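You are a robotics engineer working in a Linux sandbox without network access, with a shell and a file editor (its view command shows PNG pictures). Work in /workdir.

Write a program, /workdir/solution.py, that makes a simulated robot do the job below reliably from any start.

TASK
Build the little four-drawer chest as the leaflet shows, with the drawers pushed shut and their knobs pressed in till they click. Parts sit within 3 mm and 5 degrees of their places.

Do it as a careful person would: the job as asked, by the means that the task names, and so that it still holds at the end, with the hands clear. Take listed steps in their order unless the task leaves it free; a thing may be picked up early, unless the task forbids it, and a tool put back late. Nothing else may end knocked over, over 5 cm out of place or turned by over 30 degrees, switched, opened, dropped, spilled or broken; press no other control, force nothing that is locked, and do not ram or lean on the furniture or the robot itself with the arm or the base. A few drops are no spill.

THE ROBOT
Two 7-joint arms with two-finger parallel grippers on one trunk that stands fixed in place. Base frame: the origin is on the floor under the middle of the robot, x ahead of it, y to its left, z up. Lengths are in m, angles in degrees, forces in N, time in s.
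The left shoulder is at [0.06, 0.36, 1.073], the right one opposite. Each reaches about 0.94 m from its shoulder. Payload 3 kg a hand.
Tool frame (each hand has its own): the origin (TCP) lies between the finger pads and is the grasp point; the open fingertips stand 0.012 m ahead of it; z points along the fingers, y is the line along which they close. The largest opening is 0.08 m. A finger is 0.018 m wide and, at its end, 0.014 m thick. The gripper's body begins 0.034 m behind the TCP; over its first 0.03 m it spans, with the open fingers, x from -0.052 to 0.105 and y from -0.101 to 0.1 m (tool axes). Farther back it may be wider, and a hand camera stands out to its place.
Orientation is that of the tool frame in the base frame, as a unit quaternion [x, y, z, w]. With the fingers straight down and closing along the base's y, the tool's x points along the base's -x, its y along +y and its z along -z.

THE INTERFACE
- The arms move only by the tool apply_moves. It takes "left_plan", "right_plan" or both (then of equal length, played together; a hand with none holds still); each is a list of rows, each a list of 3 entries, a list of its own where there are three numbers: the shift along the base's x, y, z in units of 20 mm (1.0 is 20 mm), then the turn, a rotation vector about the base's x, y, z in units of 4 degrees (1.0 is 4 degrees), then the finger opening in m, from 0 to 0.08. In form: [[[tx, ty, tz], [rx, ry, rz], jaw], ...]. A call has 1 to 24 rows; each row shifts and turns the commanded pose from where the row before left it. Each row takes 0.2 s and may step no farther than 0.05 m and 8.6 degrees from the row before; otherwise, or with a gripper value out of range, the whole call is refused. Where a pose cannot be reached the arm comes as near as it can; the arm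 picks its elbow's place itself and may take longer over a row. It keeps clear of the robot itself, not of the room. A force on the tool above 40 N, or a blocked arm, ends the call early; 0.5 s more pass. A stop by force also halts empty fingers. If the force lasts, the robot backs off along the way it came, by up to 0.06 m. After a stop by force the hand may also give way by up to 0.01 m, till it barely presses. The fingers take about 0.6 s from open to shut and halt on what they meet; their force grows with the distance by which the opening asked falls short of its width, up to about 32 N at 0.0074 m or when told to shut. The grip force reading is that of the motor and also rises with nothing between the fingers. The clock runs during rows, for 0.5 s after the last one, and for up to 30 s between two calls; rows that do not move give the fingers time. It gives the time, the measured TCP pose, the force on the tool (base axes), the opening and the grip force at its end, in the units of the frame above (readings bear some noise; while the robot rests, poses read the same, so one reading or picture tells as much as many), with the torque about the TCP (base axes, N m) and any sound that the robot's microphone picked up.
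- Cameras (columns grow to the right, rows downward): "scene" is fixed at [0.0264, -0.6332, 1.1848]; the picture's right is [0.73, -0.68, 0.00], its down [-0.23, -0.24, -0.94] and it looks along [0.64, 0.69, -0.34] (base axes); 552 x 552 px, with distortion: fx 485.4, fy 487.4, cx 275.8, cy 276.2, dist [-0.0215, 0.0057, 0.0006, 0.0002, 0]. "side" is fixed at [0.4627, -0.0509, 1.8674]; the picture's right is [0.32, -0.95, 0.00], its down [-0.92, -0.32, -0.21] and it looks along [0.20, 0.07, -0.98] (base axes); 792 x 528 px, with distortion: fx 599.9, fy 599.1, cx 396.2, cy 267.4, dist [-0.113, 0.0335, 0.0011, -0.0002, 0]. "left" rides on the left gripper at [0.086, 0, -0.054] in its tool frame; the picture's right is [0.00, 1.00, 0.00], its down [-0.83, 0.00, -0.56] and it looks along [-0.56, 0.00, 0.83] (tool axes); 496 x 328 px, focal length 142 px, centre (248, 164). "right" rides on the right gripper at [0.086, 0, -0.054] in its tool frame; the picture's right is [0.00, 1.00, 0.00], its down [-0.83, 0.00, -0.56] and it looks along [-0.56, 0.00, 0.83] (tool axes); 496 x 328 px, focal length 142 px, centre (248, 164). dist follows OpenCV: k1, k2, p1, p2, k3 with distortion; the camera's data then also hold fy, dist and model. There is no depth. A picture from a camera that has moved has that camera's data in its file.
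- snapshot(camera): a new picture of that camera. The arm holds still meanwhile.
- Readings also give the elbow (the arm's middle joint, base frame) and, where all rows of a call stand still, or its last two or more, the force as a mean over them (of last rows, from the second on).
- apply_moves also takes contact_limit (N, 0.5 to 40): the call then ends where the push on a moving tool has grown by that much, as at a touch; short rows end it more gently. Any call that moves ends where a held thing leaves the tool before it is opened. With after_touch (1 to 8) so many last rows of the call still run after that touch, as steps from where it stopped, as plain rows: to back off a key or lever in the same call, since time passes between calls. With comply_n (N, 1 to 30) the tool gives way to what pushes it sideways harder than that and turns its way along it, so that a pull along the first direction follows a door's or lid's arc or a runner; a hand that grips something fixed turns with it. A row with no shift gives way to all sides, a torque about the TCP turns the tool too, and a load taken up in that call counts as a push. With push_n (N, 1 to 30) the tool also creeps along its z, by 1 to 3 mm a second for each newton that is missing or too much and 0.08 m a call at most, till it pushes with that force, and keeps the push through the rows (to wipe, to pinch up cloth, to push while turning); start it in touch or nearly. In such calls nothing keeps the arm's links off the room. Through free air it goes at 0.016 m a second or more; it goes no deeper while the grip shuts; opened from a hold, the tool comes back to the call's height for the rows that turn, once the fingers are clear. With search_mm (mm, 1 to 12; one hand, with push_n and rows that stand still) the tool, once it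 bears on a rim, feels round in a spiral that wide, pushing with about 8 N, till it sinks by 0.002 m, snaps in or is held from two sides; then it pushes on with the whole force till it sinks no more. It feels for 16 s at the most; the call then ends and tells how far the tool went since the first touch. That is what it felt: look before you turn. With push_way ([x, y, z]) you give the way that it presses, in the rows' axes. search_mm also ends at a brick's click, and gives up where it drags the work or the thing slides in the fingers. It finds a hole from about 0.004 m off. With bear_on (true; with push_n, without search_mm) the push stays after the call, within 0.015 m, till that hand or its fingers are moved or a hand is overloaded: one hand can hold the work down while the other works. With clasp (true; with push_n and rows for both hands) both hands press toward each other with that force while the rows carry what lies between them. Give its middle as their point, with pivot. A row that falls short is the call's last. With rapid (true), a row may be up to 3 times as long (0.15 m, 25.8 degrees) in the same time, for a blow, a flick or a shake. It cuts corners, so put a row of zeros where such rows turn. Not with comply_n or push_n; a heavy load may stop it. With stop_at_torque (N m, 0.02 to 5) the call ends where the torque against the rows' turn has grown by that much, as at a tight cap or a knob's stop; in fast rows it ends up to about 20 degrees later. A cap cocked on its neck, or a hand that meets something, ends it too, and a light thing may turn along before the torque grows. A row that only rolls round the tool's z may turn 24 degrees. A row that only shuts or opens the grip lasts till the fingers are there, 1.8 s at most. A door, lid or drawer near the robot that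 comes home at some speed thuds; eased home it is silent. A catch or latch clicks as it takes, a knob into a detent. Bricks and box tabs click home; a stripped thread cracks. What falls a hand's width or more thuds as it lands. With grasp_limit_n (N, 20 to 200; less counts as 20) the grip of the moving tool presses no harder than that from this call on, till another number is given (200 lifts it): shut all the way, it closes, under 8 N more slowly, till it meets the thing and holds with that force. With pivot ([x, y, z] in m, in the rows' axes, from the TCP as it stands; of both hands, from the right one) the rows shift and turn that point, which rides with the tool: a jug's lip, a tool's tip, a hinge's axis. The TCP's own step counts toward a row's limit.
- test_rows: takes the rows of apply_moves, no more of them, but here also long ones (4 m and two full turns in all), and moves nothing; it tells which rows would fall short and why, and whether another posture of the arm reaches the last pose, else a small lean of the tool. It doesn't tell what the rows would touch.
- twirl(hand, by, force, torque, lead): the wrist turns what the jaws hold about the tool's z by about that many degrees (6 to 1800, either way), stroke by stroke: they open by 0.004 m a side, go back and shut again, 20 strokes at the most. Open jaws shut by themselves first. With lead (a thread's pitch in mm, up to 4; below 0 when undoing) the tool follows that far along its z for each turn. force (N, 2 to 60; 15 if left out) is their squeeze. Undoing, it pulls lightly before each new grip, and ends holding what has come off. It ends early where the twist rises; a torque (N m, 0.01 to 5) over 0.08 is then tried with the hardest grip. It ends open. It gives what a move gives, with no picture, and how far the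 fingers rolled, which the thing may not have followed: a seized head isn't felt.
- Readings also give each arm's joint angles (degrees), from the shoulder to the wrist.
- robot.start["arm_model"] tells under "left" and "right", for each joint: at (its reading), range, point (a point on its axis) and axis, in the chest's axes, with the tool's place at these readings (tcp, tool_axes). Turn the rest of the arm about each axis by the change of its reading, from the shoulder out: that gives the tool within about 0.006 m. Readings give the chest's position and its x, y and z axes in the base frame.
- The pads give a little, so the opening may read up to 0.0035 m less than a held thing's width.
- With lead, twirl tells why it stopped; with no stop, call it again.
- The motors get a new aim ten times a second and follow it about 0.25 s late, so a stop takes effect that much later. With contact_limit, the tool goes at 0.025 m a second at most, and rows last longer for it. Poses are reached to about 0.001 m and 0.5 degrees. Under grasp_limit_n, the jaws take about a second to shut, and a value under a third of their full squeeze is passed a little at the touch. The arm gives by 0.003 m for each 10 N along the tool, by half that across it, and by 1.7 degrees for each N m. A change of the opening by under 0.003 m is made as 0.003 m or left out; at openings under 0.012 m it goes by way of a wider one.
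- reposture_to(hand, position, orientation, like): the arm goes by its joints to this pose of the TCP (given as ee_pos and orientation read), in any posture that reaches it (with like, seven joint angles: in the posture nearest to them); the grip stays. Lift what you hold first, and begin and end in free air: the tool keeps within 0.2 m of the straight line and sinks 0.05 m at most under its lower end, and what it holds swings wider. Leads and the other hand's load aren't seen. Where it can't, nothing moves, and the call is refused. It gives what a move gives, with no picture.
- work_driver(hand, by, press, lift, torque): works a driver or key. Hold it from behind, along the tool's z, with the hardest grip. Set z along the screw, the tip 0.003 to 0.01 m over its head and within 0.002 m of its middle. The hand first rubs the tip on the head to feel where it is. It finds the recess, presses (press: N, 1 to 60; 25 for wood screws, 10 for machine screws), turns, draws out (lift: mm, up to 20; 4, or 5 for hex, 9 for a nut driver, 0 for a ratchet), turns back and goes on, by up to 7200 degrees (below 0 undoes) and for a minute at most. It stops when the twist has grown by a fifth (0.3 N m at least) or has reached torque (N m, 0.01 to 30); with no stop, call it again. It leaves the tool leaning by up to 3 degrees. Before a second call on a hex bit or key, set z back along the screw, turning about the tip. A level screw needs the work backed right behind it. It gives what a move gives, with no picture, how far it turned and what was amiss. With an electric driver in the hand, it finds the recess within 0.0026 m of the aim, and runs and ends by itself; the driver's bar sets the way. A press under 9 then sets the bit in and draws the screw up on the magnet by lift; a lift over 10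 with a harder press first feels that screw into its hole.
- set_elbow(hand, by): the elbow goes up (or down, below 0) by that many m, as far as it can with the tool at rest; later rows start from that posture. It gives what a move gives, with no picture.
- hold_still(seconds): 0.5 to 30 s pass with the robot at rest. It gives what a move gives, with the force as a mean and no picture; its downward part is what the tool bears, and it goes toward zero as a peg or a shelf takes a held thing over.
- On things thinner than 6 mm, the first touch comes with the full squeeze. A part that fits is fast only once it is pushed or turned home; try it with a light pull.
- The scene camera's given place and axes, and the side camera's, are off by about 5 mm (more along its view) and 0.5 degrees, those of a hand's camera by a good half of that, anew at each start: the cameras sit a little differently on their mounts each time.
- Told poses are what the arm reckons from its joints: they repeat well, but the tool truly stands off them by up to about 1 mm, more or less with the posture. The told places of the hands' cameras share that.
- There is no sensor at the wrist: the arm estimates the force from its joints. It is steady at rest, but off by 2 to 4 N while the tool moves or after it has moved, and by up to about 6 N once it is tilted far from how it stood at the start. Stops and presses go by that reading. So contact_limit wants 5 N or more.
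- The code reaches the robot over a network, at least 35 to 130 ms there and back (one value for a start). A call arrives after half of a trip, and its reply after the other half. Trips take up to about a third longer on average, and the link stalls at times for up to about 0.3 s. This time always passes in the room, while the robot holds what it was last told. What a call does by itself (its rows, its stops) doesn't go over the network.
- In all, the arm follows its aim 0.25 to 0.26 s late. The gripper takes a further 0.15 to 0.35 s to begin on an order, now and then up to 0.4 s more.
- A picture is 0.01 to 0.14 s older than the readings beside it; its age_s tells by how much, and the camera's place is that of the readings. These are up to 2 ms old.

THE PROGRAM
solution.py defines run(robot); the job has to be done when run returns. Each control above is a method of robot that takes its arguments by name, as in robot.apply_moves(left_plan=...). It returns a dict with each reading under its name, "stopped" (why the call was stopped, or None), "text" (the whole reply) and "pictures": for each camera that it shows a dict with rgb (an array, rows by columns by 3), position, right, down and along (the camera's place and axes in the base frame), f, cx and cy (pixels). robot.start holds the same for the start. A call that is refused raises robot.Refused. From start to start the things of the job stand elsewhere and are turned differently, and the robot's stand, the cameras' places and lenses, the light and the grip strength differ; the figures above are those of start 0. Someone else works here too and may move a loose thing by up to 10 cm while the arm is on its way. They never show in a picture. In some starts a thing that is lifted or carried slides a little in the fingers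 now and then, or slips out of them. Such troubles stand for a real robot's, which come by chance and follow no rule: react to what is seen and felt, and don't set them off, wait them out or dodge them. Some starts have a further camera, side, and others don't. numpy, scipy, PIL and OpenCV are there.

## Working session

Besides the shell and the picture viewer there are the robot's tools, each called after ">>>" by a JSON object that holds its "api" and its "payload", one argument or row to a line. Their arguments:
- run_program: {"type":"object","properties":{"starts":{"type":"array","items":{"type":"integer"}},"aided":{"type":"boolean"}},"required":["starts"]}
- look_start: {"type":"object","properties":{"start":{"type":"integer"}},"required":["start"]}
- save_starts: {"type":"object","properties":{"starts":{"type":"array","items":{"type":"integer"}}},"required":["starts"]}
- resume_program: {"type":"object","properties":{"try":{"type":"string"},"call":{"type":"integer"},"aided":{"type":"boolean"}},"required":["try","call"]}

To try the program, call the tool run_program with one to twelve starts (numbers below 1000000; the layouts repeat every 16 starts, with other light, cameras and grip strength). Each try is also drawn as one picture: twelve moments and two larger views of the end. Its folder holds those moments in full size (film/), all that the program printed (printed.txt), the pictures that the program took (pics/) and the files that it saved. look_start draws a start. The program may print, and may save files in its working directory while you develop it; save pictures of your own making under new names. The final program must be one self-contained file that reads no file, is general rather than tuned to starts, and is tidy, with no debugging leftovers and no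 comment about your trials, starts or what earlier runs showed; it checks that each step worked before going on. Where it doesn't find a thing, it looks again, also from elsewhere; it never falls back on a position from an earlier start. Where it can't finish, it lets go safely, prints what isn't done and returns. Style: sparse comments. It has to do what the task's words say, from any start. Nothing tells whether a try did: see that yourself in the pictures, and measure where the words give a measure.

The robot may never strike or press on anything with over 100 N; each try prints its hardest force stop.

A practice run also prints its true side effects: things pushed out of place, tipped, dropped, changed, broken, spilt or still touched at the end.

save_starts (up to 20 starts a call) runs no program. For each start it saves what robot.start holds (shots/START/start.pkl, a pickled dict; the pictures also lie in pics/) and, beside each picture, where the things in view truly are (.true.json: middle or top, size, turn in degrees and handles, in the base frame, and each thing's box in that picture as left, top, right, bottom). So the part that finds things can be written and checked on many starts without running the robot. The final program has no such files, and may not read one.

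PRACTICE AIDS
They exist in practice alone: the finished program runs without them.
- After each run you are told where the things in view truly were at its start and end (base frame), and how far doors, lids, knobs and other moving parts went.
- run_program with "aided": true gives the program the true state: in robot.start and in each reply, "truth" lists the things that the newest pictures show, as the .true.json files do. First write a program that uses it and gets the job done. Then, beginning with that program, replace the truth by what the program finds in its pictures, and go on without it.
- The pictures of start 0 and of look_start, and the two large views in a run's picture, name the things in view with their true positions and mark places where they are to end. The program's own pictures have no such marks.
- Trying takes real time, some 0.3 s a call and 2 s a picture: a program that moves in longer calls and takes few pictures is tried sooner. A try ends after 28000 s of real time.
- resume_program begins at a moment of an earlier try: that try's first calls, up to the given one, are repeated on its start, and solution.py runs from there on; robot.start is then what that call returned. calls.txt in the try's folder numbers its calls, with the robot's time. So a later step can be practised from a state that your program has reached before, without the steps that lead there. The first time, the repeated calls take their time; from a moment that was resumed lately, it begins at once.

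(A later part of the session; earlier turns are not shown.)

```bash
cd /workdir && cat src/k_job.py; cat x0.py
```

```text
# ---------------------------------------------------------------- the job

DRAWER_WAY = [mm(0, -120, 1), mm(0, -40, 1)]
KNOB_WAY = [KNOB_SEAT @ mm(0, -45, 0), KNOB_SEAT]
DRAWER_PUSH = tool_at((0, -0.0615, 0.026), 90, FRONT_TILT, True)


def on_tips(T, flip):
    """The tool pose that has the lowest edge of its leaning fingertips where T has its origin."""
    return T @ mm(9 if flip else -9, 0, -12)


# Leaning fingertips set into a slot of the plinth, by which it can be slid and turned.
WEDGES = [Grip(mm(x, y, 22) @ turn("z", heading) @ on_tips(tool_at((-0.003, 0, -0.005), 0, 30, flip), flip), jaw, 0)
          for x, y, jaw in [(0, -3.5, 0.055)] + [(x, y, jaw) for y, jaw in ((3, 0.06), (-18, 0.03), (24, 0.03))
                                                 for x in (-PITCH, PITCH)]
          for flip in (False, True) for heading in (0, 180)]
# Fingertips pressed on its rim, which only draw it along.
DRAGS = [Grip(mm(x, y, 22) @ on_tips(tool_at((0, 0, 0), heading, 30), False), 0.04, 0)
         for x, y, heading in ((0, -60, 90), (0, 63, -90), (-82, 0, 0), (82, 0, 180))]


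class Job(Handler):
    def __init__(self, robot):
        super().__init__(robot)
        self.station = None

    # ---- where the chest is built

    def gap_middle(self, x):
        """The bench's y halfway between rack and board at its x."""
        back, sides = inv(self.world.bench.pose), []
        for plate in (self.world.rack, self.world.board):
            points = move(back @ plate.pose, plate.shape.points)
            points = points[np.abs(points[:, 0] - x) < 0.08]
            sides.append(points[np.abs(points[:, 1]).argmin(), 1])
        return np.mean(sides), np.sign(sides[0] - sides[1])

    def front_poses(self, chest):
        """Where the tool has to be for the drawers and knobs of a chest with this pose."""
        return [chest @ seat @ X @ grip.pose for seat in DRAWER_SEATS
                for way, grip in ((DRAWER_WAY, DRAWER_GRIPS[0]), (KNOB_WAY, KNOB_GRIPS[0])) for X in way]

    def holds(self, arm, chest):
        """Options for bearing on the top with shut fingers, out of the way of the hand that works at the front."""
        things = [hand_at(T, 0.06) for T in self.front_poses(chest)[8:]]
        carcass = Thing("chest", self.world.carcass, chest)
        for tilt, x, heading, flip in itertools.product((0, 15, 30, 45, 60), (0, -30, 30, -60, 60), range(0, 360, 30), (0, 1)):
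            T = chest @ tool_at((x * MM, 0.042, 0.132), heading, tilt, flip)
            T = on_tips(T, flip) if tilt else T @ mm(0, 0, -12.4)
            poses = [raised(T, 0.05), T]
            if in_range(arm, poses) and clear(poses[::-1], 0, things, 0.012) and clear([raised(T, 0.004)], 0, [carcass]):
                yield arm, poses, None

    def suits(self, chest):
        world, back = self.world, self.world.panels[3]
        arm, front = self.nearest_arms(world.board.pose)[0], self.front_poses(chest)
        fixed = [world.bench, world.rack, world.board]
        if any(touch(PLINTH, raised(chest, 0.008), t.shape, t.pose, 0.006) for t in fixed):
            return False
        if not (clear(front, 0.06, fixed + world.knobs + world.drawers, 0.002) and self.postures(arm, front)):
            return False
        backs = ([back.pose @ grip.pose, chest @ back.seat @ turn("z", a) @ grip.pose] for grip in BACK_GRIPS for a in (0, 180))
        return (any(self.postures(hand, [poses[0], raised(poses[1], 0.12), poses[1]]) for poses in backs for hand in self.arms)
                and any(self.postures(arm.other, poses) for _, poses, _ in self.holds(arm.other, chest)))

    def choose_station(self):
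        for yaw, x, aside in itertools.product((0, 25, -25, 50, -50), (0.135, 0.115, 0.1), (0.025, 0.012, 0)):
            y, to_rack = self.gap_middle(x)
            station = self.world.bench.pose @ flat(x, y + to_rack * aside, 0, yaw) @ FACING
            if self.suits(station):
                self.station = station
                return
        raise Trouble("no place to build the chest at")

    # ---- step 1: the plinth

    def plinth_path(self):
        world, start = self.world, self.world.chest.pose
        things = world.obstacles(world.chest, world.bench, world.leaflet, *world.dowels)
        spots = [move(world.bench.pose, (x, self.gap_middle(x)[0] + dy, 0))
                 for x in (0.16, 0.135, 0.19, 0.11, 0.22) for dy in (0, 0.008, -0.008)]
        ways = [[]] + [[frame(p, start[:3, :3]), frame(p, self.station[:3, :3])] for p in spots]
        for margin, way in itertools.product((0.012, 0.005, 0.001), ways):
            path = sampled([start, *way, self.station], 0.01, 5)
            free = [T for T in path if min(apart(T, end)[0] + apart(T, end)[1] * 0.002 for end in (start, self.station)) > 2 * margin]
            if not any(touch(PLINTH, T, t.shape, t.pose, margin) for T in free for t in things):
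                return path
        raise Trouble("no room to slide the plinth")

    def clear_dowels(self, path):
        """Stands the dowels aside that are in the plinth's way or would be shut in by the chest."""
        world = self.world
        for dowel in world.dowels:
            others, walls = world.obstacles(world.chest, *world.panels), Thing("chest", world.walls, self.station)
            takes = ([backed(T, 0.06), T, raised(T, 0.11)] for T in (dowel.pose @ grip.pose for grip in DOWEL_GRIPS))
            in_way = any(touch(PLINTH, T, DOWEL, dowel.pose, 0.01) for T in path)
            if in_way or not any(clear(poses, 0.024, others) and clear(sampled(poses, 0.02, 9), 0.024, [walls], 0.005)
                                 and any(self.postures(arm, poses) for arm in self.arms) for poses in takes):
                if not self.relocate([dowel], DOWEL_GRIPS, self.free_places(dowel, path[::2])) and in_way:
                    raise Trouble("a dowel is in the plinth's way")

    def free_places(self, part, plinths):
        """Places on level ground where the part stands well apart from everything, the nearest first."""
        world = self.world
        points = np.vstack([move(t.pose, t.shape.points) for t in world.obstacles(part, world.bench, world.leaflet)])
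        points = points[points[:, 2] > world.level + 0.012]
        tree = cKDTree(np.vstack([points] + [move(T, PLINTH.points) for T in plinths])[:, :2])
        spots = np.mgrid[0.035:0.2:0.012, -0.4:0.4:0.012, 0:1].reshape(3, -1).T
        spots = move(world.bench.pose, spots[np.abs(spots[:, 1] - self.gap_middle(0.14)[0]) > 0.145])
        spots = spots[tree.query(spots[:, :2])[0] > 0.034]
        places = []
        for p in spots[np.argsort(np.linalg.norm(spots - part.pose[:3, 3], axis=1))]:
            T = world.stood(frame(p, part.pose[:3, :3]), part.shape)
            even = len({world.ground(p + 0.012 * np.array([a, b, 0])) for a in (-1, 1) for b in (-1, 1)}) == 1
            if (even and all(apart(T, other)[0] > 0.025 for other in places) and world.vacant(part, raised(T, 0.002), 0)
                    and not any(touch(PLINTH, P, part.shape, T) for P in plinths)):
                places.append(T)
                if len(places) == 8:
                    break
        return places

    def strokes(self, path):
        for wedges, share in itertools.product((WEDGES, DRAGS), (1, 0.7, 0.45, 0.25)):
            stretch = path[:max(2, int(share * len(path)))]
            for wedge in wedges if wedges is WEDGES or apart(path[0], stretch[-1])[1] < 8 else []:
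                poses = [T @ wedge.pose for T in stretch]
                checked = [raised(poses[0], 0.06), raised(poses[0], 0.03)] + poses[::2] + [poses[-1], raised(poses[-1], 0.04)]
                for arm in self.nearest_arms(poses[0], poses[-1]):
                    if in_range(arm, poses) and clear(checked, wedge.jaw, self.obstacles(arm, self.world.chest), 0.004):
                        yield arm, checked[1:2] + poses[:-1:max(4, len(poses) // 10)] + checked[-2:], (wedge, stretch)

    def bring_plinth(self):
        chest = self.world.chest
        for _ in range(10):
            off, angle = apart(chest.pose, self.station)
            if off < 0.006 and angle < 3:
                self.station = chest.pose
                return self.clear_dowels([chest.pose])
            path = self.plinth_path()
            self.clear_dowels(path)
            option = self.choose(self.strokes(path))
            if not option:
                raise Trouble("no way to slide the plinth")
            arm, _, (wedge, stretch) = option
            arm.jaw = wedge.jaw
            self.travel(arm, raised(chest.pose @ wedge.pose, 0.06))
            for height in (0.02, 0.008):
                self.sight(arm.look(), chest)
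                if apart(chest.pose, path[0])[0] > 0.008:
                    raise Trouble("the plinth has been moved")
                arm.go(raised(chest.pose @ wedge.pose, height), pace=0.02)
            arm.feel(-UP * 0.012)
            if arm.pose[2, 3] > (chest.pose @ wedge.pose)[2, 3] + 0.003:
                raise Trouble("the fingertips missed the plinth's slot", chest)
            arm.press(-UP, 8, 3)
            poses = [T @ wedge.pose for T in sampled([chest.pose] + stretch[1:], 0.005, 3)]
            arm.play([between(A, B) * [1, 1, 0, 0, 0, 1] for A, B in zip(poses, poses[1:])], push_n=8, push_way=[0, 0, -1])
            chest.pose = flat(*(arm.pose @ inv(wedge.pose))[:2, 3], self.world.level, yaw_of(arm.pose @ inv(wedge.pose)))
            arm.shift(UP * 0.05)
            self.sight(arm.look(), chest)
        raise Trouble("the plinth does not get to its place")

    # ---- steps 2 to 6: the carcass

    def fit_from_above(self, parts, grips, seats, depth, corner=None):
        loose, lean = [part for part in parts if not part.fitted], np.eye(4) if corner is None else leaning(corner, 5, 0)
        ways = [[raised(S, depth + 0.018), raised(S @ lean, 0.004), S] for S in seats]
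        taken = self.fetch(loose, grips, self.world.chest, ways)
        if not taken:
            raise Trouble(f"no way to fit the {parts[0].name}", min(loose, key=lambda part: part.match))
        arm, way = taken
        self.lower(arm, way[-1], depth, corner)

    def fit_panel(self, panel):
        if panel.shape is BACK:
            self.fit_from_above([panel], BACK_GRIPS, [panel.seat, panel.seat @ turn("z", 180)], 0.096)
        else:
            corner = {LEFT_SIDE: (-6, -53, 0), RIGHT_SIDE: (6, 53, 0), MIDDLE: (-6, -46.5, 0)}[panel.shape]
            self.fit_from_above([panel], PANEL_GRIPS, [panel.seat], 0.008, np.array(corner) * MM)

    def fit_dowel(self, seat):
        self.fit_from_above(self.world.dowels, DOWEL_GRIPS, [seat @ turn("z", a) for a in range(0, 360, 90)], 0.014)

    def fit_top(self):
        top = self.world.top
        self.fit_from_above([top], TOP_GRIPS, [top.seat, top.seat @ turn("z", 180)], 0.016)

    # ---- steps 7 and 8: drawers and knobs

    def steady_chest(self):
        if self.steadying:
            return
        chest = self.world.chest
        option = self.choose(self.holds(self.nearest_arms(self.world.board.pose)[1], chest.pose))
        if not option:
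            raise Trouble("no way to hold the chest")
        arm, (above, T), _ = option
        arm.jaw = 0
        self.travel(arm, above)
        if self.sight(arm.look(), chest, enough=0.35) > 0.008:
            raise Trouble("the chest has been moved")
        arm.go(raised(T, 0.008), pace=0.02)
        arm.feel(-UP * 0.014)
        arm.press(-UP, 26, bear_on=True)
        self.steadying = arm

    def leave_chest(self):
        if self.steadying:
            arm, self.steadying = self.steadying, None
            arm.shift(UP * 0.04, 0.008)

    def fetch_from_board(self, parts, grips, ref, way):
        """Picks up a drawer or knob for the front. One that is shut in is first moved to an emptied place."""
        loose = [part for part in parts if not part.fitted]
        for _ in range(3):
            self.steady_chest()
            taken = self.fetch(loose, grips, ref, [way])
            if taken:
                return taken[0]
            self.leave_chest()
            homes = [parts[i].holder.pose @ parts[i].home for i in (1, 2, 0, 3)]
            emptied = [T for T in homes if all(apart(T, part.pose)[0] > 0.05 for part in loose)]
            if not self.relocate(loose, SHIFTING_GRIPS[parts[0].shape], emptied):
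                break
        raise Trouble(f"no way to take a {parts[0].name}")

    def fit_drawer(self, seat):
        world, chest = self.world, self.world.chest
        arm = self.fetch_from_board(world.drawers, DRAWER_GRIPS, chest, [seat @ X for X in DRAWER_WAY])
        drawer = arm.held
        self.travel(arm, self.tool_for(arm, chest.pose @ seat @ DRAWER_WAY[0]))
        for _ in range(4):
            self.align(arm, chest, seat @ mm(0, -106, 1))
            inward, goal = chest.pose[:3, 1], chest.pose @ seat
            if self.advance(arm, goal @ mm(0, -96, 1)) or self.advance(arm, goal @ DRAWER_WAY[1]):
                if self.short(arm, goal, inward) > 0.088:
                    arm.press(inward, 8, 2, search_mm=3)
                if self.short(arm, goal, inward) < 0.09:
                    arm.feel(inward * (self.short(arm, goal, inward) - 0.04), 10)
            if self.short(arm, goal, inward) < 0.046:
                self.release(arm, -inward * 0.035)
                world.attach(drawer, seat)
                return self.shut(arm, drawer)
            arm.shift(inward * (self.short(arm, goal, inward) - 0.112), 0.006)
        raise Trouble("the drawer does not go into its opening")

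    def shut(self, arm, drawer):
        """Pushes a drawer home with the shut fingertips."""
        inward, home = self.world.chest.pose[:3, 1], self.world.chest.pose @ drawer.seat @ DRAWER_PUSH
        arm.grip(0)
        arm.go(shifted(home, -inward * 0.055), pace=0.02)
        for limit in (7, 14, 22):
            arm.feel(inward * ((home[:3, 3] - arm.pose[:3, 3]) @ inward + 0.004), limit)
            if (home[:3, 3] - arm.pose[:3, 3]) @ inward < 1.5 * MM:
                break
        arm.shift(-inward * 0.05)
        view = arm.look()
        self.sight(view, self.world.chest, 0.4)
        locate([view], drawer, np.r_[np.abs(inward) * 0.008 + 0.001 * (1 - UP), 0, 0, 0], self.world.scene)

    def fit_knob(self, drawer):
        chest = self.world.chest
        arm = self.fetch_from_board(self.world.knobs, KNOB_GRIPS, drawer, KNOB_WAY)
        knob, clicks = arm.held, arm.clicks
        self.travel(arm, self.tool_for(arm, drawer.pose @ KNOB_WAY[0]))
        for _ in range(3):
            self.align(arm, drawer, KNOB_SEAT @ mm(0, -38, 0))
            inward, goal = chest.pose[:3, 1], drawer.pose @ KNOB_SEAT
            if not self.advance(arm, goal @ mm(0, -11, 0)):
                self.advance(arm, goal @ mm(0, 3, 0))
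            if arm.clicks == clicks and self.short(arm, goal, inward) > 4.5 * MM:
                arm.press(inward, 10, 2, search_mm=3)
            for force in (12, 17, 23):
                if arm.clicks == clicks and self.short(arm, goal, inward) < 4.5 * MM:
                    arm.press(inward, force, 6)
            if arm.clicks > clicks:
                self.release(arm, -inward * 0.045)
                return self.world.attach(knob, drawer.seat @ KNOB_SEAT)
            arm.shift(-inward * 0.04, 0.008)
        raise Trouble("the knob does not click in")

    # ---- the whole

    def attempt(self, step, *arguments):
        for tries_left in range(4, -1, -1):
            try:
                return step(*arguments)
            except Trouble as trouble:
                print("trouble:", trouble)
                if not tries_left:
                    raise
                self.recover(trouble.missing)

    def recover(self, missing):
        for arm in self.arms:
            if arm.held:
                self.set_down(arm, arm.held.origin)
        if missing:
            self.leave_chest()
            self.search(missing)

    def build(self):
        world = self.world
        self.find_bench()
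        self.survey()
        self.choose_station()
        self.attempt(self.bring_plinth)
        for panel in world.panels:
            self.attempt(self.fit_panel, panel)
        for seat in DOWEL_SEATS:
            self.attempt(self.fit_dowel, seat)
        self.attempt(self.fit_top)
        for seat in DRAWER_SEATS:
            self.attempt(self.fit_drawer, seat)
        for drawer in world.drawers:
            self.attempt(self.fit_knob, drawer)

    def withdraw(self):
        self.leave_chest()
        for arm in self.arms:
            self.retire(arm)


def run(robot):
    job = Job(robot)
    try:
        job.build()
    except Trouble as trouble:
        print("Not finished:", trouble, "- not fitted:", ", ".join(p.name for p in job.world.parts[1:] if not p.fitted))
    job.withdraw()
import time, traceback
def note(x):
    with open('trace.txt','a') as f: f.write('# %s\n'%x)
_attempt=Job.attempt
def _att(self,step,*a):
    note('# '+step.__name__)
    _attempt(self,step,*a)
    print('%s%.0f'%(step.__name__[4:7],self.arms[0].state['time_s']),end=' ')
Job.attempt=_att
_T=Trouble.__init__
def _t(self,m,*a):
    _T(self,m,*a); note('TROUBLE '+m); job=_JOB[0]; W=job.world
    e=dict(msg=m,state={k:v for k,v in job.arms[0].state.items() if k!='pictures'},bench=W.bench.pose,leaflet=(W.leaflet.shape.boxes,W.leaflet.pose),rack=W.rack.pose,board=W.board.pose,
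           parts=[(p.pose,p.hand,p.fitted,p.seat) for p in W.parts],station=job.station,steadying=job.steadying and job.steadying.hand,eyes=[a.eye.pose for a in job.arms],jaws=[a.jaw for a in job.arms],nviews=_N[0])
    with open('troubles.pkl','ab') as f: pickle.dump(e,f)
_JOB=[None]; _J=Job.__init__
def _j(self,r): _J(self,r); _JOB[0]=self
Job.__init__=_j
Trouble.__init__=_t
def _event(job,kind,view,thing,before):
    W=job.world
    e=dict(kind=kind,n=view.n,i=W.parts.index(thing),before=before,after=thing.pose,match=thing.match,eye=view.eye.pose,rack=W.rack.pose,board=W.board.pose,
           parts=[(p.pose,p.hand,p.fitted,p.seat) for p in W.parts],truth=view.truth,t=job.arms[0].state['time_s'])
    with open('events.pkl','ab') as f: pickle.dump(e,f)
def _err(view,thing):
    if not view.truth: return ''
    c=move(view.placed(thing),(PLINTH if thing.name=='plinth' else thing.shape).middle)
    d=min((np.array(t['centre'])-c for t in view.truth if 'centre' in t and (thing.name.split()[0] in t['name'])),key=np.linalg.norm,default=np.ones(3))
    return ' TRUE%s'%np.round(d*1e3,1)
_sight=Seer.sight
def _s(self,view,thing,*a,**k):
    b=thing.pose
    try: d=_sight(self,view,thing,*a,**k)
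    finally:
        note('sight v%d %s m%.2f %s%s'%(view.n,thing.name,thing.match,show(thing.pose),_err(view,thing))); _event(self,'sight',view,thing,b)
    return d
Seer.sight=_s
_sh=Seer.sight_held
def _s2(self,view,part):
    b=part.pose; _sh(self,view,part); arm=self.arms[HANDS.index(part.hand)]
    note('held v%d %s m%.2f off %s%s'%(view.n,part.name,part.match,show(arm.grip_used.pose@part.pose),_err(view,part))); _event(self,'held',view,part,b)
Seer.sight_held=_s2
_V2=View.__init__; _N=[0]; _TRUTH=[None]
def _num(self,*a,**k):
    _V2(self,*a,**k); self.n=_N[0]; _N[0]+=1; self.truth=_TRUTH[0]
View.__init__=_num
_run=run
def run(robot):
    class Spy:
        def __getattr__(s,k): return getattr(robot,k)
        def snapshot(s,**k):
            r=robot.snapshot(**k); _TRUTH[0]=r.get('truth'); return r
    try: _run(Spy())
    except Exception: print(traceback.format_exc()[-900:])
```

```bash
cd /workdir && cat build.py devlib.py lib.py tv.py w3.py w4.py mock.py mall.sh ed.py; ls runs shots | head -80
```

```text
import glob,sys
if len(sys.argv)>1:
    s=''.join(open(f).read() for f in sorted(glob.glob('/workdir/src/[a-z]_*.py')))+open('/workdir/devlib.py').read()+'\n'+open(sys.argv[1]).read()
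else:
    s=''.join(open(f).read() for f in sorted(glob.glob('/workdir/src/[a-z]_*.py')))
compile(s,'solution.py','exec')
open('/workdir/solution.py','w').write(s)

import pickle
np.set_printoptions(suppress=True,linewidth=200)
def show(T):
    return '%s r%s'%(np.round(T[:3,3]*1000,1),np.round(Rotation.from_matrix(T[:3,:3]).as_euler('xyz',degrees=True),1))
def truth_things(truth):
    out=[]
    for t in [t for t in truth if 'foot_top_z' in t]:
        x,y,z=t['centre']; T=flat(x,y,t['foot_top_z'][0],t['yaw']); n=t['name']
        m={'chest plinth':(PLINTH,mm(0,0,0)),'left side panel':(LEFT_SIDE,mm(-3,0,0)),'right side panel':(RIGHT_SIDE,mm(3,0,0)),'middle panel':(MIDDLE,mm(0,0,0)),'back panel':(BACK,mm(0,0,0)),'dowel':(DOWEL,mm(0,0,0)),'chest top':(TOP,mm(0,0,0)),'small drawer':(DRAWER,mm(0,0,0)),'drawer knob':(KNOB,mm(0,0,10))}
        if n in m: out.append(Thing(n,m[n][0],T@m[n][1]))
    return out
def tr(arm,name):
    return [(t['centre'],t['yaw'],t['tilt']) for t in arm.state['truth'] if t['name']==name]
def say(arm,tag,r=None):
    extra='' if r is None else ' | '.join(l for l in r['text'].split('\n') if not l.startswith(('left_','right_','chest','time_s','left joints','right joints')))
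    print(tag,show(arm.pose),'F',arm.force,'M',arm.reading('torque'),'w',arm.width,extra)
_call=Arm.call
def _traced(self,control,**a):
    r=_call(self,control,**a)
    extra=' | '.join(l for l in r['text'].split('\n') if not l.startswith(('left_','right_','chest','time_s','left joints','right joints','stops so far')))
    opts={k:v for k,v in a.items() if not k.endswith('_plan') and k not in('like','orientation','position')}
    n=len(a.get(self.hand+'_plan',[]))
    with open('trace.txt','a') as f: f.write('%.1f %s %s n%d %s %s F%s w%.4f %s @e%s q%s\n'%(r['time_s'],self.hand[0],control[:5],n,opts or '',show(self.pose),self.force,self.width,extra[:200],np.round(self.reading('elbow')*100).astype(int).tolist(),np.round(np.degrees(self.joints)).astype(int).tolist()))
    return r
Arm.call=_traced
_LOG=[]
_View=View.__init__
def _logged(self,picture,eye,jaw,other_tool=None):
    _View(self,picture,eye,jaw,other_tool)
    d={k:(np.asarray(v,np.uint8) if k=='rgb' else v) for k,v in picture.items()}
    with open('views.pkl','ab') as f: pickle.dump((eye.hand,d,jaw,other_tool,eye.pose),f)
View.__init__=_logged
import glob,pickle,json
exec(''.join(open(f).read() for f in sorted(glob.glob('/workdir/src/[a-z]_*.py'))))
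from mont import mont
def overlay(v,things,scale=3,crop=None,scene=(),dots=True):
    im=np.clip(255*(v.rgb[:,:,::-1]/255.)**0.75,0,255).astype(np.uint8)
    im=cv2.resize(im,None,fx=scale,fy=scale,interpolation=cv2.INTER_CUBIC)
    allp=[]
    for t in things:
        if t.pose is None: continue
        P,px,n,l,_=v.edges(t,list(things)+list(scene),crowd=0)
        allp.append(px)
        if dots:
            for p in px: cv2.circle(im,tuple(np.round(((p+0.5)*scale-0.5)*16).astype(int)),12,(255,255,0),-1,cv2.LINE_AA,4)
    if crop=='auto':
        a=np.vstack(allp); crop=(max(0,a[:,0].min()-8),a[:,0].max()+8,max(0,a[:,1].min()-8),a[:,1].max()+8) if len(a) else None
    if crop: im=im[int(crop[2]*scale):int(crop[3]*scale),int(crop[0]*scale):int(crop[1]*scale)]
    return np.ascontiguousarray(im[::-1,::-1])
def truth_things(truth):
    out=[]
    for t in [t for t in truth if 'foot_top_z' in t]:
        x,y,z=t['centre']; T=flat(x,y,t['foot_top_z'][0],t['yaw']); n=t['name']
        m={'chest plinth':(PLINTH,mm(0,0,0)),'left side panel':(LEFT_SIDE,mm(-3,0,0)),'right side panel':(RIGHT_SIDE,mm(3,0,0)),'middle panel':(MIDDLE,mm(0,0,0)),'back panel':(BACK,mm(0,0,0)),'dowel':(DOWEL,mm(0,0,0)),'chest top':(TOP,mm(0,0,0)),'small drawer':(DRAWER,mm(0,0,0)),'drawer knob':(KNOB,mm(0,0,10))}
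        if n in m: out.append(Thing(n,m[n][0],T@m[n][1]))
    return out
def show(T): 
    return '%s r%s'%(np.round(T[:3,3]*1000,2),np.round(Rotation.from_matrix(T[:3,:3]).as_euler('xyz',degrees=True),2))
def loadlog(f):
    log=pickle.load(open(f,'rb')); eyes={h:Eye(h) for h in HANDS}
    views=[View(p,eyes[h],r[h+'_gripper_width']) for h,r,p,t in log]
    return log,eyes,views
np.set_printoptions(suppress=True,linewidth=160)
def loadfit(run):
    log,eyes,views=loadlog(run+'/log.pkl')
    th=truth_things(max([l[3] for l in log],key=len))
    E,Ps=pickle.load(open(run+'/fit.pkl','rb'))
    for h in eyes: eyes[h].pose=E[h]
    for t,P in zip(th,Ps): t.pose=P
    return views,th
def fuse(pairs,ax,val,ur,vr,res=0.1,grid=5,dmax=0.2,scene=(),gamma=0.7):
    """pairs (view,thing); plane axis ax = val (mm) in the part's frame"""
    us=np.arange(ur[0],ur[1],res);vs=np.arange(vr[1],vr[0],-res)
    a,b=[i for i in range(3) if i!=ax]
    P=np.zeros((len(vs),len(us),3));P[...,a]=us[None];P[...,b]=vs[:,None];P[...,ax]=val
    S=np.zeros((len(vs),len(us),3));W=np.zeros((len(vs),len(us),1))+1e-9
    for v,t in pairs:
        T=v.placed(t); X=move(T,P*MM); d=X.mean((0,1))-v.camera[:3,3]; D=np.linalg.norm(d)
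        if D>dmax: continue
        c=abs(T[:3,ax]@d/D)
        Xs=X[::5,::5]; m=v.sees(Xs.reshape(-1,3),scene).reshape(Xs.shape[:2])
        m=cv2.resize(m.astype(np.float32),X.shape[1::-1])[...,None]*(c/D**2)**3
        im=v.sample(v.project(X)); S+=im*m; W+=m
    im=np.clip(255*(np.clip(S/W,0,255)/255)**gamma,0,255).astype(np.uint8)[...,::-1].copy()
    for g in np.arange(np.ceil(ur[0]/grid),ur[1]/grid)*grid:
        x=int(round((g-ur[0])/res)); cv2.putText(im,str(int(g)),(x-8,12),0,0.35,(0,255,255))
        for h in np.arange(np.ceil(vr[0]/grid),vr[1]/grid)*grid: cv2.circle(im,(x,int(round((vr[1]-h)/res))),1,(255,255,0),-1)
    for h in np.arange(np.ceil(vr[0]/grid),vr[1]/grid)*grid: cv2.putText(im,str(int(h)),(0,int(round((vr[1]-h)/res))+4),0,0.35,(0,255,255))
    return im
def loadpic(f,eye,jaw=0.08):
    d=json.load(open(f[:-4]+'.json')); d['rgb']=cv2.imread(f)[:,:,::-1]
    return View(d,eye,jaw)
def loadviews(run):
    out=[];eyes={h:Eye(h) for h in HANDS}
    with open(run+'/views.pkl','rb') as f:
        while 1:
            try: h,d,jaw,o,E=pickle.load(f)
            except EOFError: break
            out.append(View(d,eyes[h],jaw,o)); out[-1].then=E
    return out,eyes
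def loadall(f):
    out=[]
    with open(f,'rb') as fh:
        while 1:
            try: out.append(pickle.load(fh))
            except EOFError: return out
def rundir(r): return sorted(glob.glob('/workdir/runs/%s*'%r))[0]
def setworld(W,e):
    W.rack.pose,W.board.pose=e['rack'],e['board']
    if 'bench' in e:
        W.bench.pose=e['bench']; W.leaflet.shape=Shape(e['leaflet'][0].reshape(-1,6)/MM,step=12); W.leaflet.pose=e['leaflet'][1]
    for p,(pose,hand,fitted,seat) in zip(W.parts,e['parts']):
        if fitted: W.attach(p,seat)
        p.pose,p.hand=pose,hand
    return W
"""compact trace: tv.py run t0 t1 [all]"""
import sys,re,glob
d=sorted(glob.glob('runs/%s*'%sys.argv[1]))[0]; t0,t1=float(sys.argv[2]),float(sys.argv[3]); t=0; full=len(sys.argv)>4
L=open(d+'/trace.txt').read().split('\n'); 
def sq(l):
    l=re.sub(r'\s+',' ',l).replace('[ ','[').replace(' ]',']').replace("'",'').replace('apply ','').replace('contact_limit','cl')
    l=re.sub(r', push_way: \[.*?\]','',l); l=re.sub(r'stopped in row (\d+) \(\w+ hand\): the force on the tool changed.*',r'TOUCH\1',l)
    l=re.sub(r'(\d)\.([ \]])',r'\1\2',l).replace('w0.0','w').replace('r[0 0 ','r[').replace('r[-0 0 ','r[').replace(' side panel','').replace(' panel','')
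    l=re.sub(r'the \w+ tool went since the first touch: ','went',l).replace('push_n','p').replace('search_mm','S').replace('r[0 -0 ','r[').replace('r[-0 -0 ','r[').replace(' TRUE',' T').replace('# sight','#S').replace('# held','#H')
    return l[:150]
for i,l in enumerate(L):
    if not l: continue
    l,_,q=l.partition(' @')
    if sys.argv[-1]=='q': l=re.sub(r' F\[.*','',l)+' '+q.replace(', ',' ')
    l=re.sub(r'(\| )?hardest press of base[^|]*(\| )?','',l)
    if l[0]!='#': t=float(l.split()[0])
    if t0<=t<=t1:
        nxt=L[i+1] if i+1<len(L) else ''
        plain=l[0]!='#' and '{' not in l and re.search(r'w0\.\d+ *$',l)
        if full or not plain or '{' in nxt: print(sq(l))
"""w3.py run scale crop(u0,u1,v0,v1) events(view numbers): shows before(left)/after(right) for held/sight events"""
from lib import *
import sys
r=rundir(sys.argv[1]); V,eyes=loadviews(r); E=loadall(r+'/events.pkl'); sc=float(sys.argv[2]); crop=eval(sys.argv[3]); ims=[]
for a in sys.argv[4:]:
    kind={'h':'held','s':'sight'}[a[0]]; mode=a[-1] if a[-1] in 'bn' else 'a'; n=int(a[1:].rstrip('bn'))
    e=[e for e in E if e['n']==n and e['kind']==kind][0]; W=setworld(World(),e); v=V[n]; v.eye.pose=e['eye']; t=W.parts[e['i']]
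    t.pose=e['before'] if mode=='b' else e['after']
    ims.append(overlay(v,[t],sc,crop,scene=W.scene,dots=mode!='n'))
cols=max(1,1300//ims[0].shape[1]); ims+=[ims[0]*0]*(-len(ims)%cols if len(ims)>cols else 0)
cv2.imwrite('/tmp/a.png',np.vstack([np.hstack(ims[i:i+cols]) for i in range(0,len(ims),cols)]))
from lib import *
import sys
for r in sys.argv[1:]:
    r=rundir(r); V,eyes=loadviews(r); E=loadall(r+'/events.pkl')[0]; n=E['n']
    for h in eyes: eyes[h].pose=[v for v in V if v.eye.hand==h][-1].then
    W=setworld(World(),E); c=W.chest; T=[t for t in truth_things(E['truth']) if t.shape is PLINTH][0].pose; T=at_height(T,c.pose[2,3])
    for vs in (V[4:15],V[n:n+1],V[n+1:n+2]):
        o=[]
        for a in (0,180): W.choose(vs,c,[T@turn('z',a)],enough=0); o.append(round(c.match,2))
        print(o,end=' ')
    print()
"""kinematic mock: perfect perception, own IK. python3 mock.py starts..."""
from lib import *
import sys,time
from tab2 import truth
class Refused(Exception): pass
class Fake:
    Refused=Refused
    def __init__(s,n):
        s.start=pickle.load(open(f'shots/{n}/start.pkl','rb')); st=s.start
        chest=frame(st['chest position'],np.array(st['chest axes']).T)
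        s.ch={h:Chain(st['arm_model'][h],chest) for h in HANDS}; s.q={h:np.radians(st[h+'_joint angles']) for h in HANDS}
        s.T={h:frame(st[h+'_ee_pos'],Rotation.from_quat(st[h+'_orientation']).as_matrix()) for h in HANDS}; s.w={h:0.08 for h in HANDS}; s.t=0; s.log=[]; s.rep=0
    def follow(s,h,plan,fine):
        T,q=s.T[h],s.q[h][None]; ok=True
        for r in plan:
            B=nudged(T,np.r_[np.array(r[0])*0.02,np.radians(r[1])*4])
            if fine: assert np.linalg.norm(r[0])<=2.5001 and np.linalg.norm(r[1])<=2.1501,r
            for X in sampled([T,B],0.05,12)[1:]:
                q,re_,_=s.ch[h].solve(X,q,5); ok&=bool(re_[0])
            T=B
        return T,q[0],ok
    def reply(s,text=''):
        d={'stopped':None,'text':text,'time_s':s.t}
        for h in HANDS: d.update({h+'_ee_pos':s.T[h][:3,3],h+'_orientation':Rotation.from_matrix(s.T[h][:3,:3]).as_quat(),h+'_joint angles':np.degrees(s.q[h]),h+'_gripper_width':s.w[h]})
        return d
    def apply_moves(s,**k):
        h='left' if 'left_plan' in k else 'right'; plan=k[h+'_plan']; assert 0<len(plan)<=24
        if 'contact_limit' in k and s.stop: plan=[[list(np.array(r[0])*s.stop),r[1],r[2]] for r in plan]
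        s.T[h],s.q[h],ok=s.follow(h,plan,True); s.t+=0.2*len(plan)+0.6
        if not ok: print('   !short',h,show(s.T[h]),np.degrees(s.q[h]).round())
        s.w[h]=max(plan[-1][2],s.width.get(h,0))
        return s.reply('heard: snap' if k.get('push_n',0)>=12 else '')
    width={}; stop=None
    def test_rows(s,**k):
        h='left' if 'left_plan' in k else 'right'; assert len(k[h+'_plan'])<=24
        return {'text':'' if s.follow(h,k[h+'_plan'],False)[2] else 'fall short'}
    def reposture_to(s,hand,position,orientation,like):
        T=frame(position,Rotation.from_quat(orientation).as_matrix()); q,ok,_=s.ch[hand].solve(T,np.radians([like]),40)
        if not ok[0]: raise Refused()
        s.T[hand],s.q[hand]=T,q[0]; s.t+=4; s.rep+=1
        return s.reply()
def layout(n):
    th=truth_things(truth(n%16)+truth(n%16+16) if n%16<6 else truth(n%16)); W={}
    for t in th:
        if not any(apart(t.pose,o.pose)[0]<0.004 for o in W.get(t.shape,[])): W.setdefault(t.shape,[]).append(t)
    return W
EDGE={3,7,8,9,11,13,15}
class MockJob(Job):
    def find_bench(s):
        w=s.world; L=layout(s.n); Rb=turn('z',-45 if s.n%16==1 else 0)
        w.rack.pose=L[BACK][0].pose@inv(w.panels[3].home)
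        ds=L[DRAWER]; M=ds[0].pose; M=min(ds,key=lambda t:(inv(M)@t.pose)[0,3]).pose; w.board.pose=M@inv(w.drawers[0].home)
        y=move(inv(Rb),(w.rack.pose[:3,3]+w.board.pose[:3,3])/2)[1]
        w.bench.pose=Rb@frame((0.595 if s.n%16 in EDGE else 0.545,y,0.74))
        w.leaflet.shape=Shape(np.array([((0.35 if s.n%16 in EDGE else 0.385)+0.3*z,0.6,-0.4,0.4,z,z+0.03) for z in np.arange(0,0.3,0.03)])/MM,step=12)
    def survey(s):
        s.views_from(SURVEY); w=s.world; L=layout(s.n); w.leaflet.pose=w.bench.pose
        for p in w.parts:
            if p.holder: p.pose=p.holder.pose@p.home
        w.chest.pose=L[PLINTH][0].pose; w.top.pose=L[TOP][0].pose
        ds=[frame(t.pose[:3,3]) for t in L[DOWEL]]
        if len(ds)<2: ds.append(w.rack.pose@mm(112,0,9))
        for d,T in zip(w.dowels,ds): d.pose=T
    def sight(s,*a,**k): return 0
    def sight_held(s,*a): pass
    def choose_station(s):
        t=time.time(); super().choose_station(); X=inv(s.world.bench.pose)@s.station@inv(FACING); s.note('station(%.0f %.0f %.0f) %.1fs'%(X[0,3]*1e3,X[1,3]*1e3,yaw_of(X),time.time()-t))
    def note(s,x): print(x,end=' ',flush=True)
    def grasp(s,arm,part,grip):
        s.note('%s:%s%s'%(arm.hand[0].upper(),part.name[:4],'*'*s.robot.rep)); s.robot.rep=0
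        g=arm.grip
        def gg(j):
            s.robot.width={arm.hand:grip.width} if j==0 else {}; arm.grip=g; return g(j)
        arm.grip=gg; super().grasp(arm,part,grip)
    def release(s,arm,away): s.robot.width={}; super().release(arm,away)
    def gap(s,arm,pose):
        g=super().gap(arm,pose); return g*(np.abs(g)>0.0045)
    def strokes(s,path):
        s.note('stroke(%d)'%len(path)); return super().strokes(path)
    def set_down(s,arm,pose): s.note('down'); super().set_down(arm,pose)
    def steady_chest(s):
        if not s.steadying:
            super().steady_chest(); X=inv(s.world.chest.pose)@s.steadying.pose; s.note('hold(%.0f %.0f t%.0f)'%(X[0,3]*1e3,X[1,3]*1e3,np.degrees(np.arccos(min(1,-X[2,2])))))
    def attempt(s,step,*a): step(*a)
Arm.look=lambda s:None
fit=locate=lambda *a,**k:None
import lib; lib.fit=lib.locate=fit
if __name__=='__main__':
  for n in map(int,sys.argv[1:]):
    t=time.time(); print('==',n,end=' '); f=Fake(n); j=MockJob(f); j.n=n
    try: j.build(); j.withdraw()
    except Trouble as e: print('TROUBLE',e,end=' ')
    print('| sim %.0f real %.0f'%(f.t,time.time()-t))
export OMP_NUM_THREADS=1; cd /workdir; (python3 mock.py 0 1 2 3 4 5 6 7 > /tmp/m0.txt 2>&1 &  python3 mock.py 8 9 10 11 12 13 14 15 > /tmp/m1.txt 2>&1; wait); cat /tmp/m0.txt /tmp/m1.txt | sed 's/L:left L:righ L:midd L:back/PANELS/; s/R:knob R:knob R:knob R:knob/KNOBS/; s/ station([0-9 ]*) 0.[0-9]s//; s/hold(-*0 42 t0)/H/g' | cut -c1-400 | head -60
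def sub(f,a,b,n=1):
    p='/workdir/src/'+f+'.py' if '.' not in f else f; s=open(p).read()
    assert s.count(a)>=1,('missing',f,a[:60]); assert n!=1 or s.count(a)==1,('multi',f,a[:60])
    open(p,'w').write(s.replace(a,b))
def cut(f,a,b,new):
    """replace from the start of a up to (not including) b"""
    p='/workdir/src/'+f+'.py' if '.' not in f else f; s=open(p).read()
    assert s.count(a)==1,('start',f,a,s.count(a)); i=s.index(a); j=s.index(b,i+1) if b else len(s)
    open(p,'w').write(s[:i]+new+s[j:])
runs:
002_start10
004_start6
005_start7
006_start14
006_start4
007_start14
007_start4
008_start12
009_start7
010_start7
011_start7
012_start7
013_start7
014_start7
015_start7
016_start7
017_start7
018_start7
019_start7
020_start1
020_start15
020_start5
020_start6
021_start0
022_start0
023_start0
024_start0
025_start0

shots:
0
1
10
100
1001
11
12
13
14
15
16
17
18
19
2
20
2002
21
3
3003
33
4
4004
49
5
5005
6
6006
7
7007
8
9
```

View /workdir/start0/pics/000_side.png

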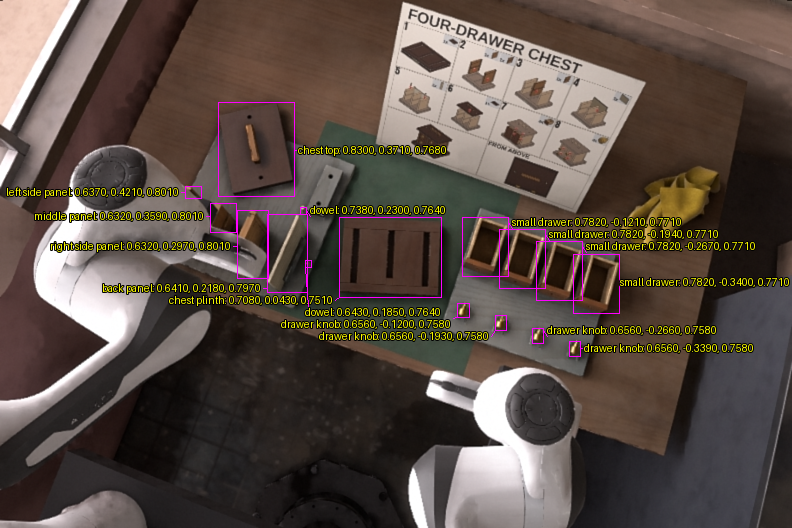

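```bash
cd /workdir && cat runs/025*/printed.txt | cut -c1-300 | head -20; python3 tv.py 025 290 400 | cut -c1-140 | head -90
```

```text
trouble: the fingertips missed the plinth's slot
g_p132 pan170 pan199 pan230 pan259 dow288 dow342 top369 dra422 dra463 dra505 trouble: the drawer is not where it was
dra596 trouble: the fingers missed the knob
Not finished: the left hand did not get to its place - not fitted: knob, knob, knob, knob
#S v48 dowel m0.95 [643 184.4 747.9] r[0.8] T[-0 0.6 1.1]
#S v49 dowel m0.88 [642.8 184.2 748] r[0.8] T[0.2 0.8 1]
294.4 l n5 {cl: 6} [642.7 184.3 781.2] r[179.8 20 90.7] F[-0.1 -0.8 -1] w240 
#H v50 dowel m0.66 off [-0.1 -0.7 -0] r[0] T[0.4 1.1 1.2]
#S v50 plinth m0.77 [682.9 65 738.9] r[-89.5] T[-0.9 1 1.1]
#H v51 dowel m0.66 off [-0.1 -0.7 0] r[0] T[1.2 0.7 1.3]
#S v51 plinth m0.78 [683 65.2 738.8] r[-89.6] T[-1 0.8 1.2]
307.3 l n2 {cl: 6} [683.8 -2.2 891.7] r[-179.7 19.9 0.6] F[1.8 -2.4 -2.1] w070 
308.4 l n5 {cl: 6} [684.1 -2.5 890] r[-179.7 19.9 0.6] F[3.1 -0.6 -1.3] w070 TOUCH2
309.5 l n3 {p: 10} [684.2 -3.5 889.9] r[-179.9 19.8 0.6] F[0.3 0.3 11.3] w070 
326.2 l n2 {p: 10, S: 3} [685.2 -4.1 888.3] r[-179.8 19.6 1.4] F[2.3 -0.9 5.7] w070 went[0.001, -0.0006, -0.0017]
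327.4 l n3 {p: 12} [685 -4.2 888.3] r[-179.8 19.9 0.5] F[2.3 -0.1 11.4] w070 
#H v52 dowel m0.67 off [-0.1 2.3 5.2] r[0] T[-2.2 0.6 -2.5]
#S v52 plinth m0.69 [683.1 65.1 739] r[-89.6] T[-0.1 -0.1 1]
#H v53 dowel m0.98 off [-0.1 2.9 4] r[0] T[-2.8 0.2 -1.2]
#S v53 plinth m0.81 [683.2 65.1 738.9] r[-89.6] T[-0.2 -0.1 1.1]
#H v54 dowel m0.51 off [-0.1 3 4] r[0] T[-2.2 0.6 -0.7]
#S v54 plinth m0.68 [682.9 65 738.9] r[-89.6] T[0.1 0 1.1]
332.4 l n2 {cl: 6} [680.4 -2.6 888.1] r[179.9 20.2 0.3] F[1.2 -2.1 -0.5] w070 
333.9 l n5 {cl: 6} [681.5 -2.8 874.4] r[179.9 20.2 0.3] F[3.6 -0.5 0] w070 TOUCH5
335.0 l n3 {p: 10} [681.6 -3.2 874.4] r[179.8 20.1 0.3] F[0.6 0.2 10.5] w070 
335.9 l n2 {cl: 15} [682.5 -3.4 873.8] r[179.7 19.8 0.4] F[1.3 0.6 20] w070 
337.1 l n3 {p: 12} [682.5 -2.9 874.1] r[179.7 19.8 0.4] F[3.9 -0.3 10.8] w070 
#H v55 dowel m1.00 off [-0.1 2.5 4.3] r[0] T[-2.6 0.4 -1.1]
#S v55 plinth m0.69 [682.9 65.2 739.1] r[-89.7] T[0.1 -0.2 0.9]
# # fit_top
#S v56 top m0.89 [830.8 370.1 747.8] r[-147.5] T[-0.8 0.9 1.2]
#S v57 top m0.77 [831.1 370 747.9] r[-147.4] T[-1.1 1 1.1]
349.4 l n6 {cl: 6} [830.5 369.8 781.3] r[-179.9 -0 32.6] F[2 0.5 -1.2] w400 
#H v58 top m0.70 off [0.2 -0.1 -0.3] r[-0.2 -0.1 0.1] T[-0.8 1.1 1.1]
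#S v58 plinth m0.93 [683.5 65.3 739.1] r[-89.7] T[-0.5 -0.3 0.9]
#H v59 top m0.65 off [0.3 -0.1 -0.2] r[-0.3 -0.1 0.1] T[-0.5 0.7 1.7]
#S v59 plinth m1.00 [683.6 65.6 739.1] r[-89.5] T[-0.6 -0.6 0.9]
360.4 l n2 {cl: 6} [683.7 66.2 908.1] r[179.8 0 90.2] F[0.9 1 -1] w141 
362.3 l n6 {cl: 6} [683.3 65.4 890] r[179.8 0 90.2] F[-0.1 0.1 -0.4] w141 TOUCH6
363.5 l n3 {p: 10} [683.4 65 890] r[179.8 0 90.2] F[-2.6 1.4 8.4] w141 
364.6 l n3 {p: 12} [683.6 65.1 890] r[179.8 0 90.2] F[-4.7 1.3 10.4] w141 
#H v60 top m0.69 off [-0 -0.2 -0.1] r[-0.4 -0.1 0.1] T[-0.4 0.8 1.2]
#S v60 plinth m0.89 [682.9 65.2 739.1] r[-89.8] T[0.1 -0.2 0.9]
# # fit_drawer
#S v61 plinth m0.83 [683.6 65.3 739.1] r[-89.8] T[-0.6 -0.3 0.9]
376.7 l n6 [725.5 65.7 891.9] r[180 0 -29.9] F[2.6 -0.6 -0.8] w000 
378.0 l n3 {cl: 6} [725.6 65.2 884.2] r[180 0 -29.9] F[2.8 -0.6 1.3] w000 TOUCH3
379.4 l n4 {p: 26, bear_on: True} [726.4 64.5 884.4] r[180 -0.4 -29.9] F[-2.9 1.8 25.8] w000 
380.7 r n3 [409.5 -360.4 1059.3] r[180 0.3 179.8] F[0.1 -1.9 1.1] w800 
384.2 r repos n0 {hand: right} [642.6 -277.8 1059.7] r[179.8 -47 -0.2] F[-0.7 -0.8 -0.7] w800 
#S v62 drawer m0.80 [781.2 -193.2 747.7] r[-89.8] T[0.8 -0.8 1.6]
#S v63 drawer m0.69 [781.6 -193.3 747.4] r[-89.9] T[0.4 -0.7 1.8]
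392.0 r n8 {cl: 6} [737.6 -193.6 788.2] r[-179.8 -46.9 0] F[-0.9 -0.3 0.1] w589 
```

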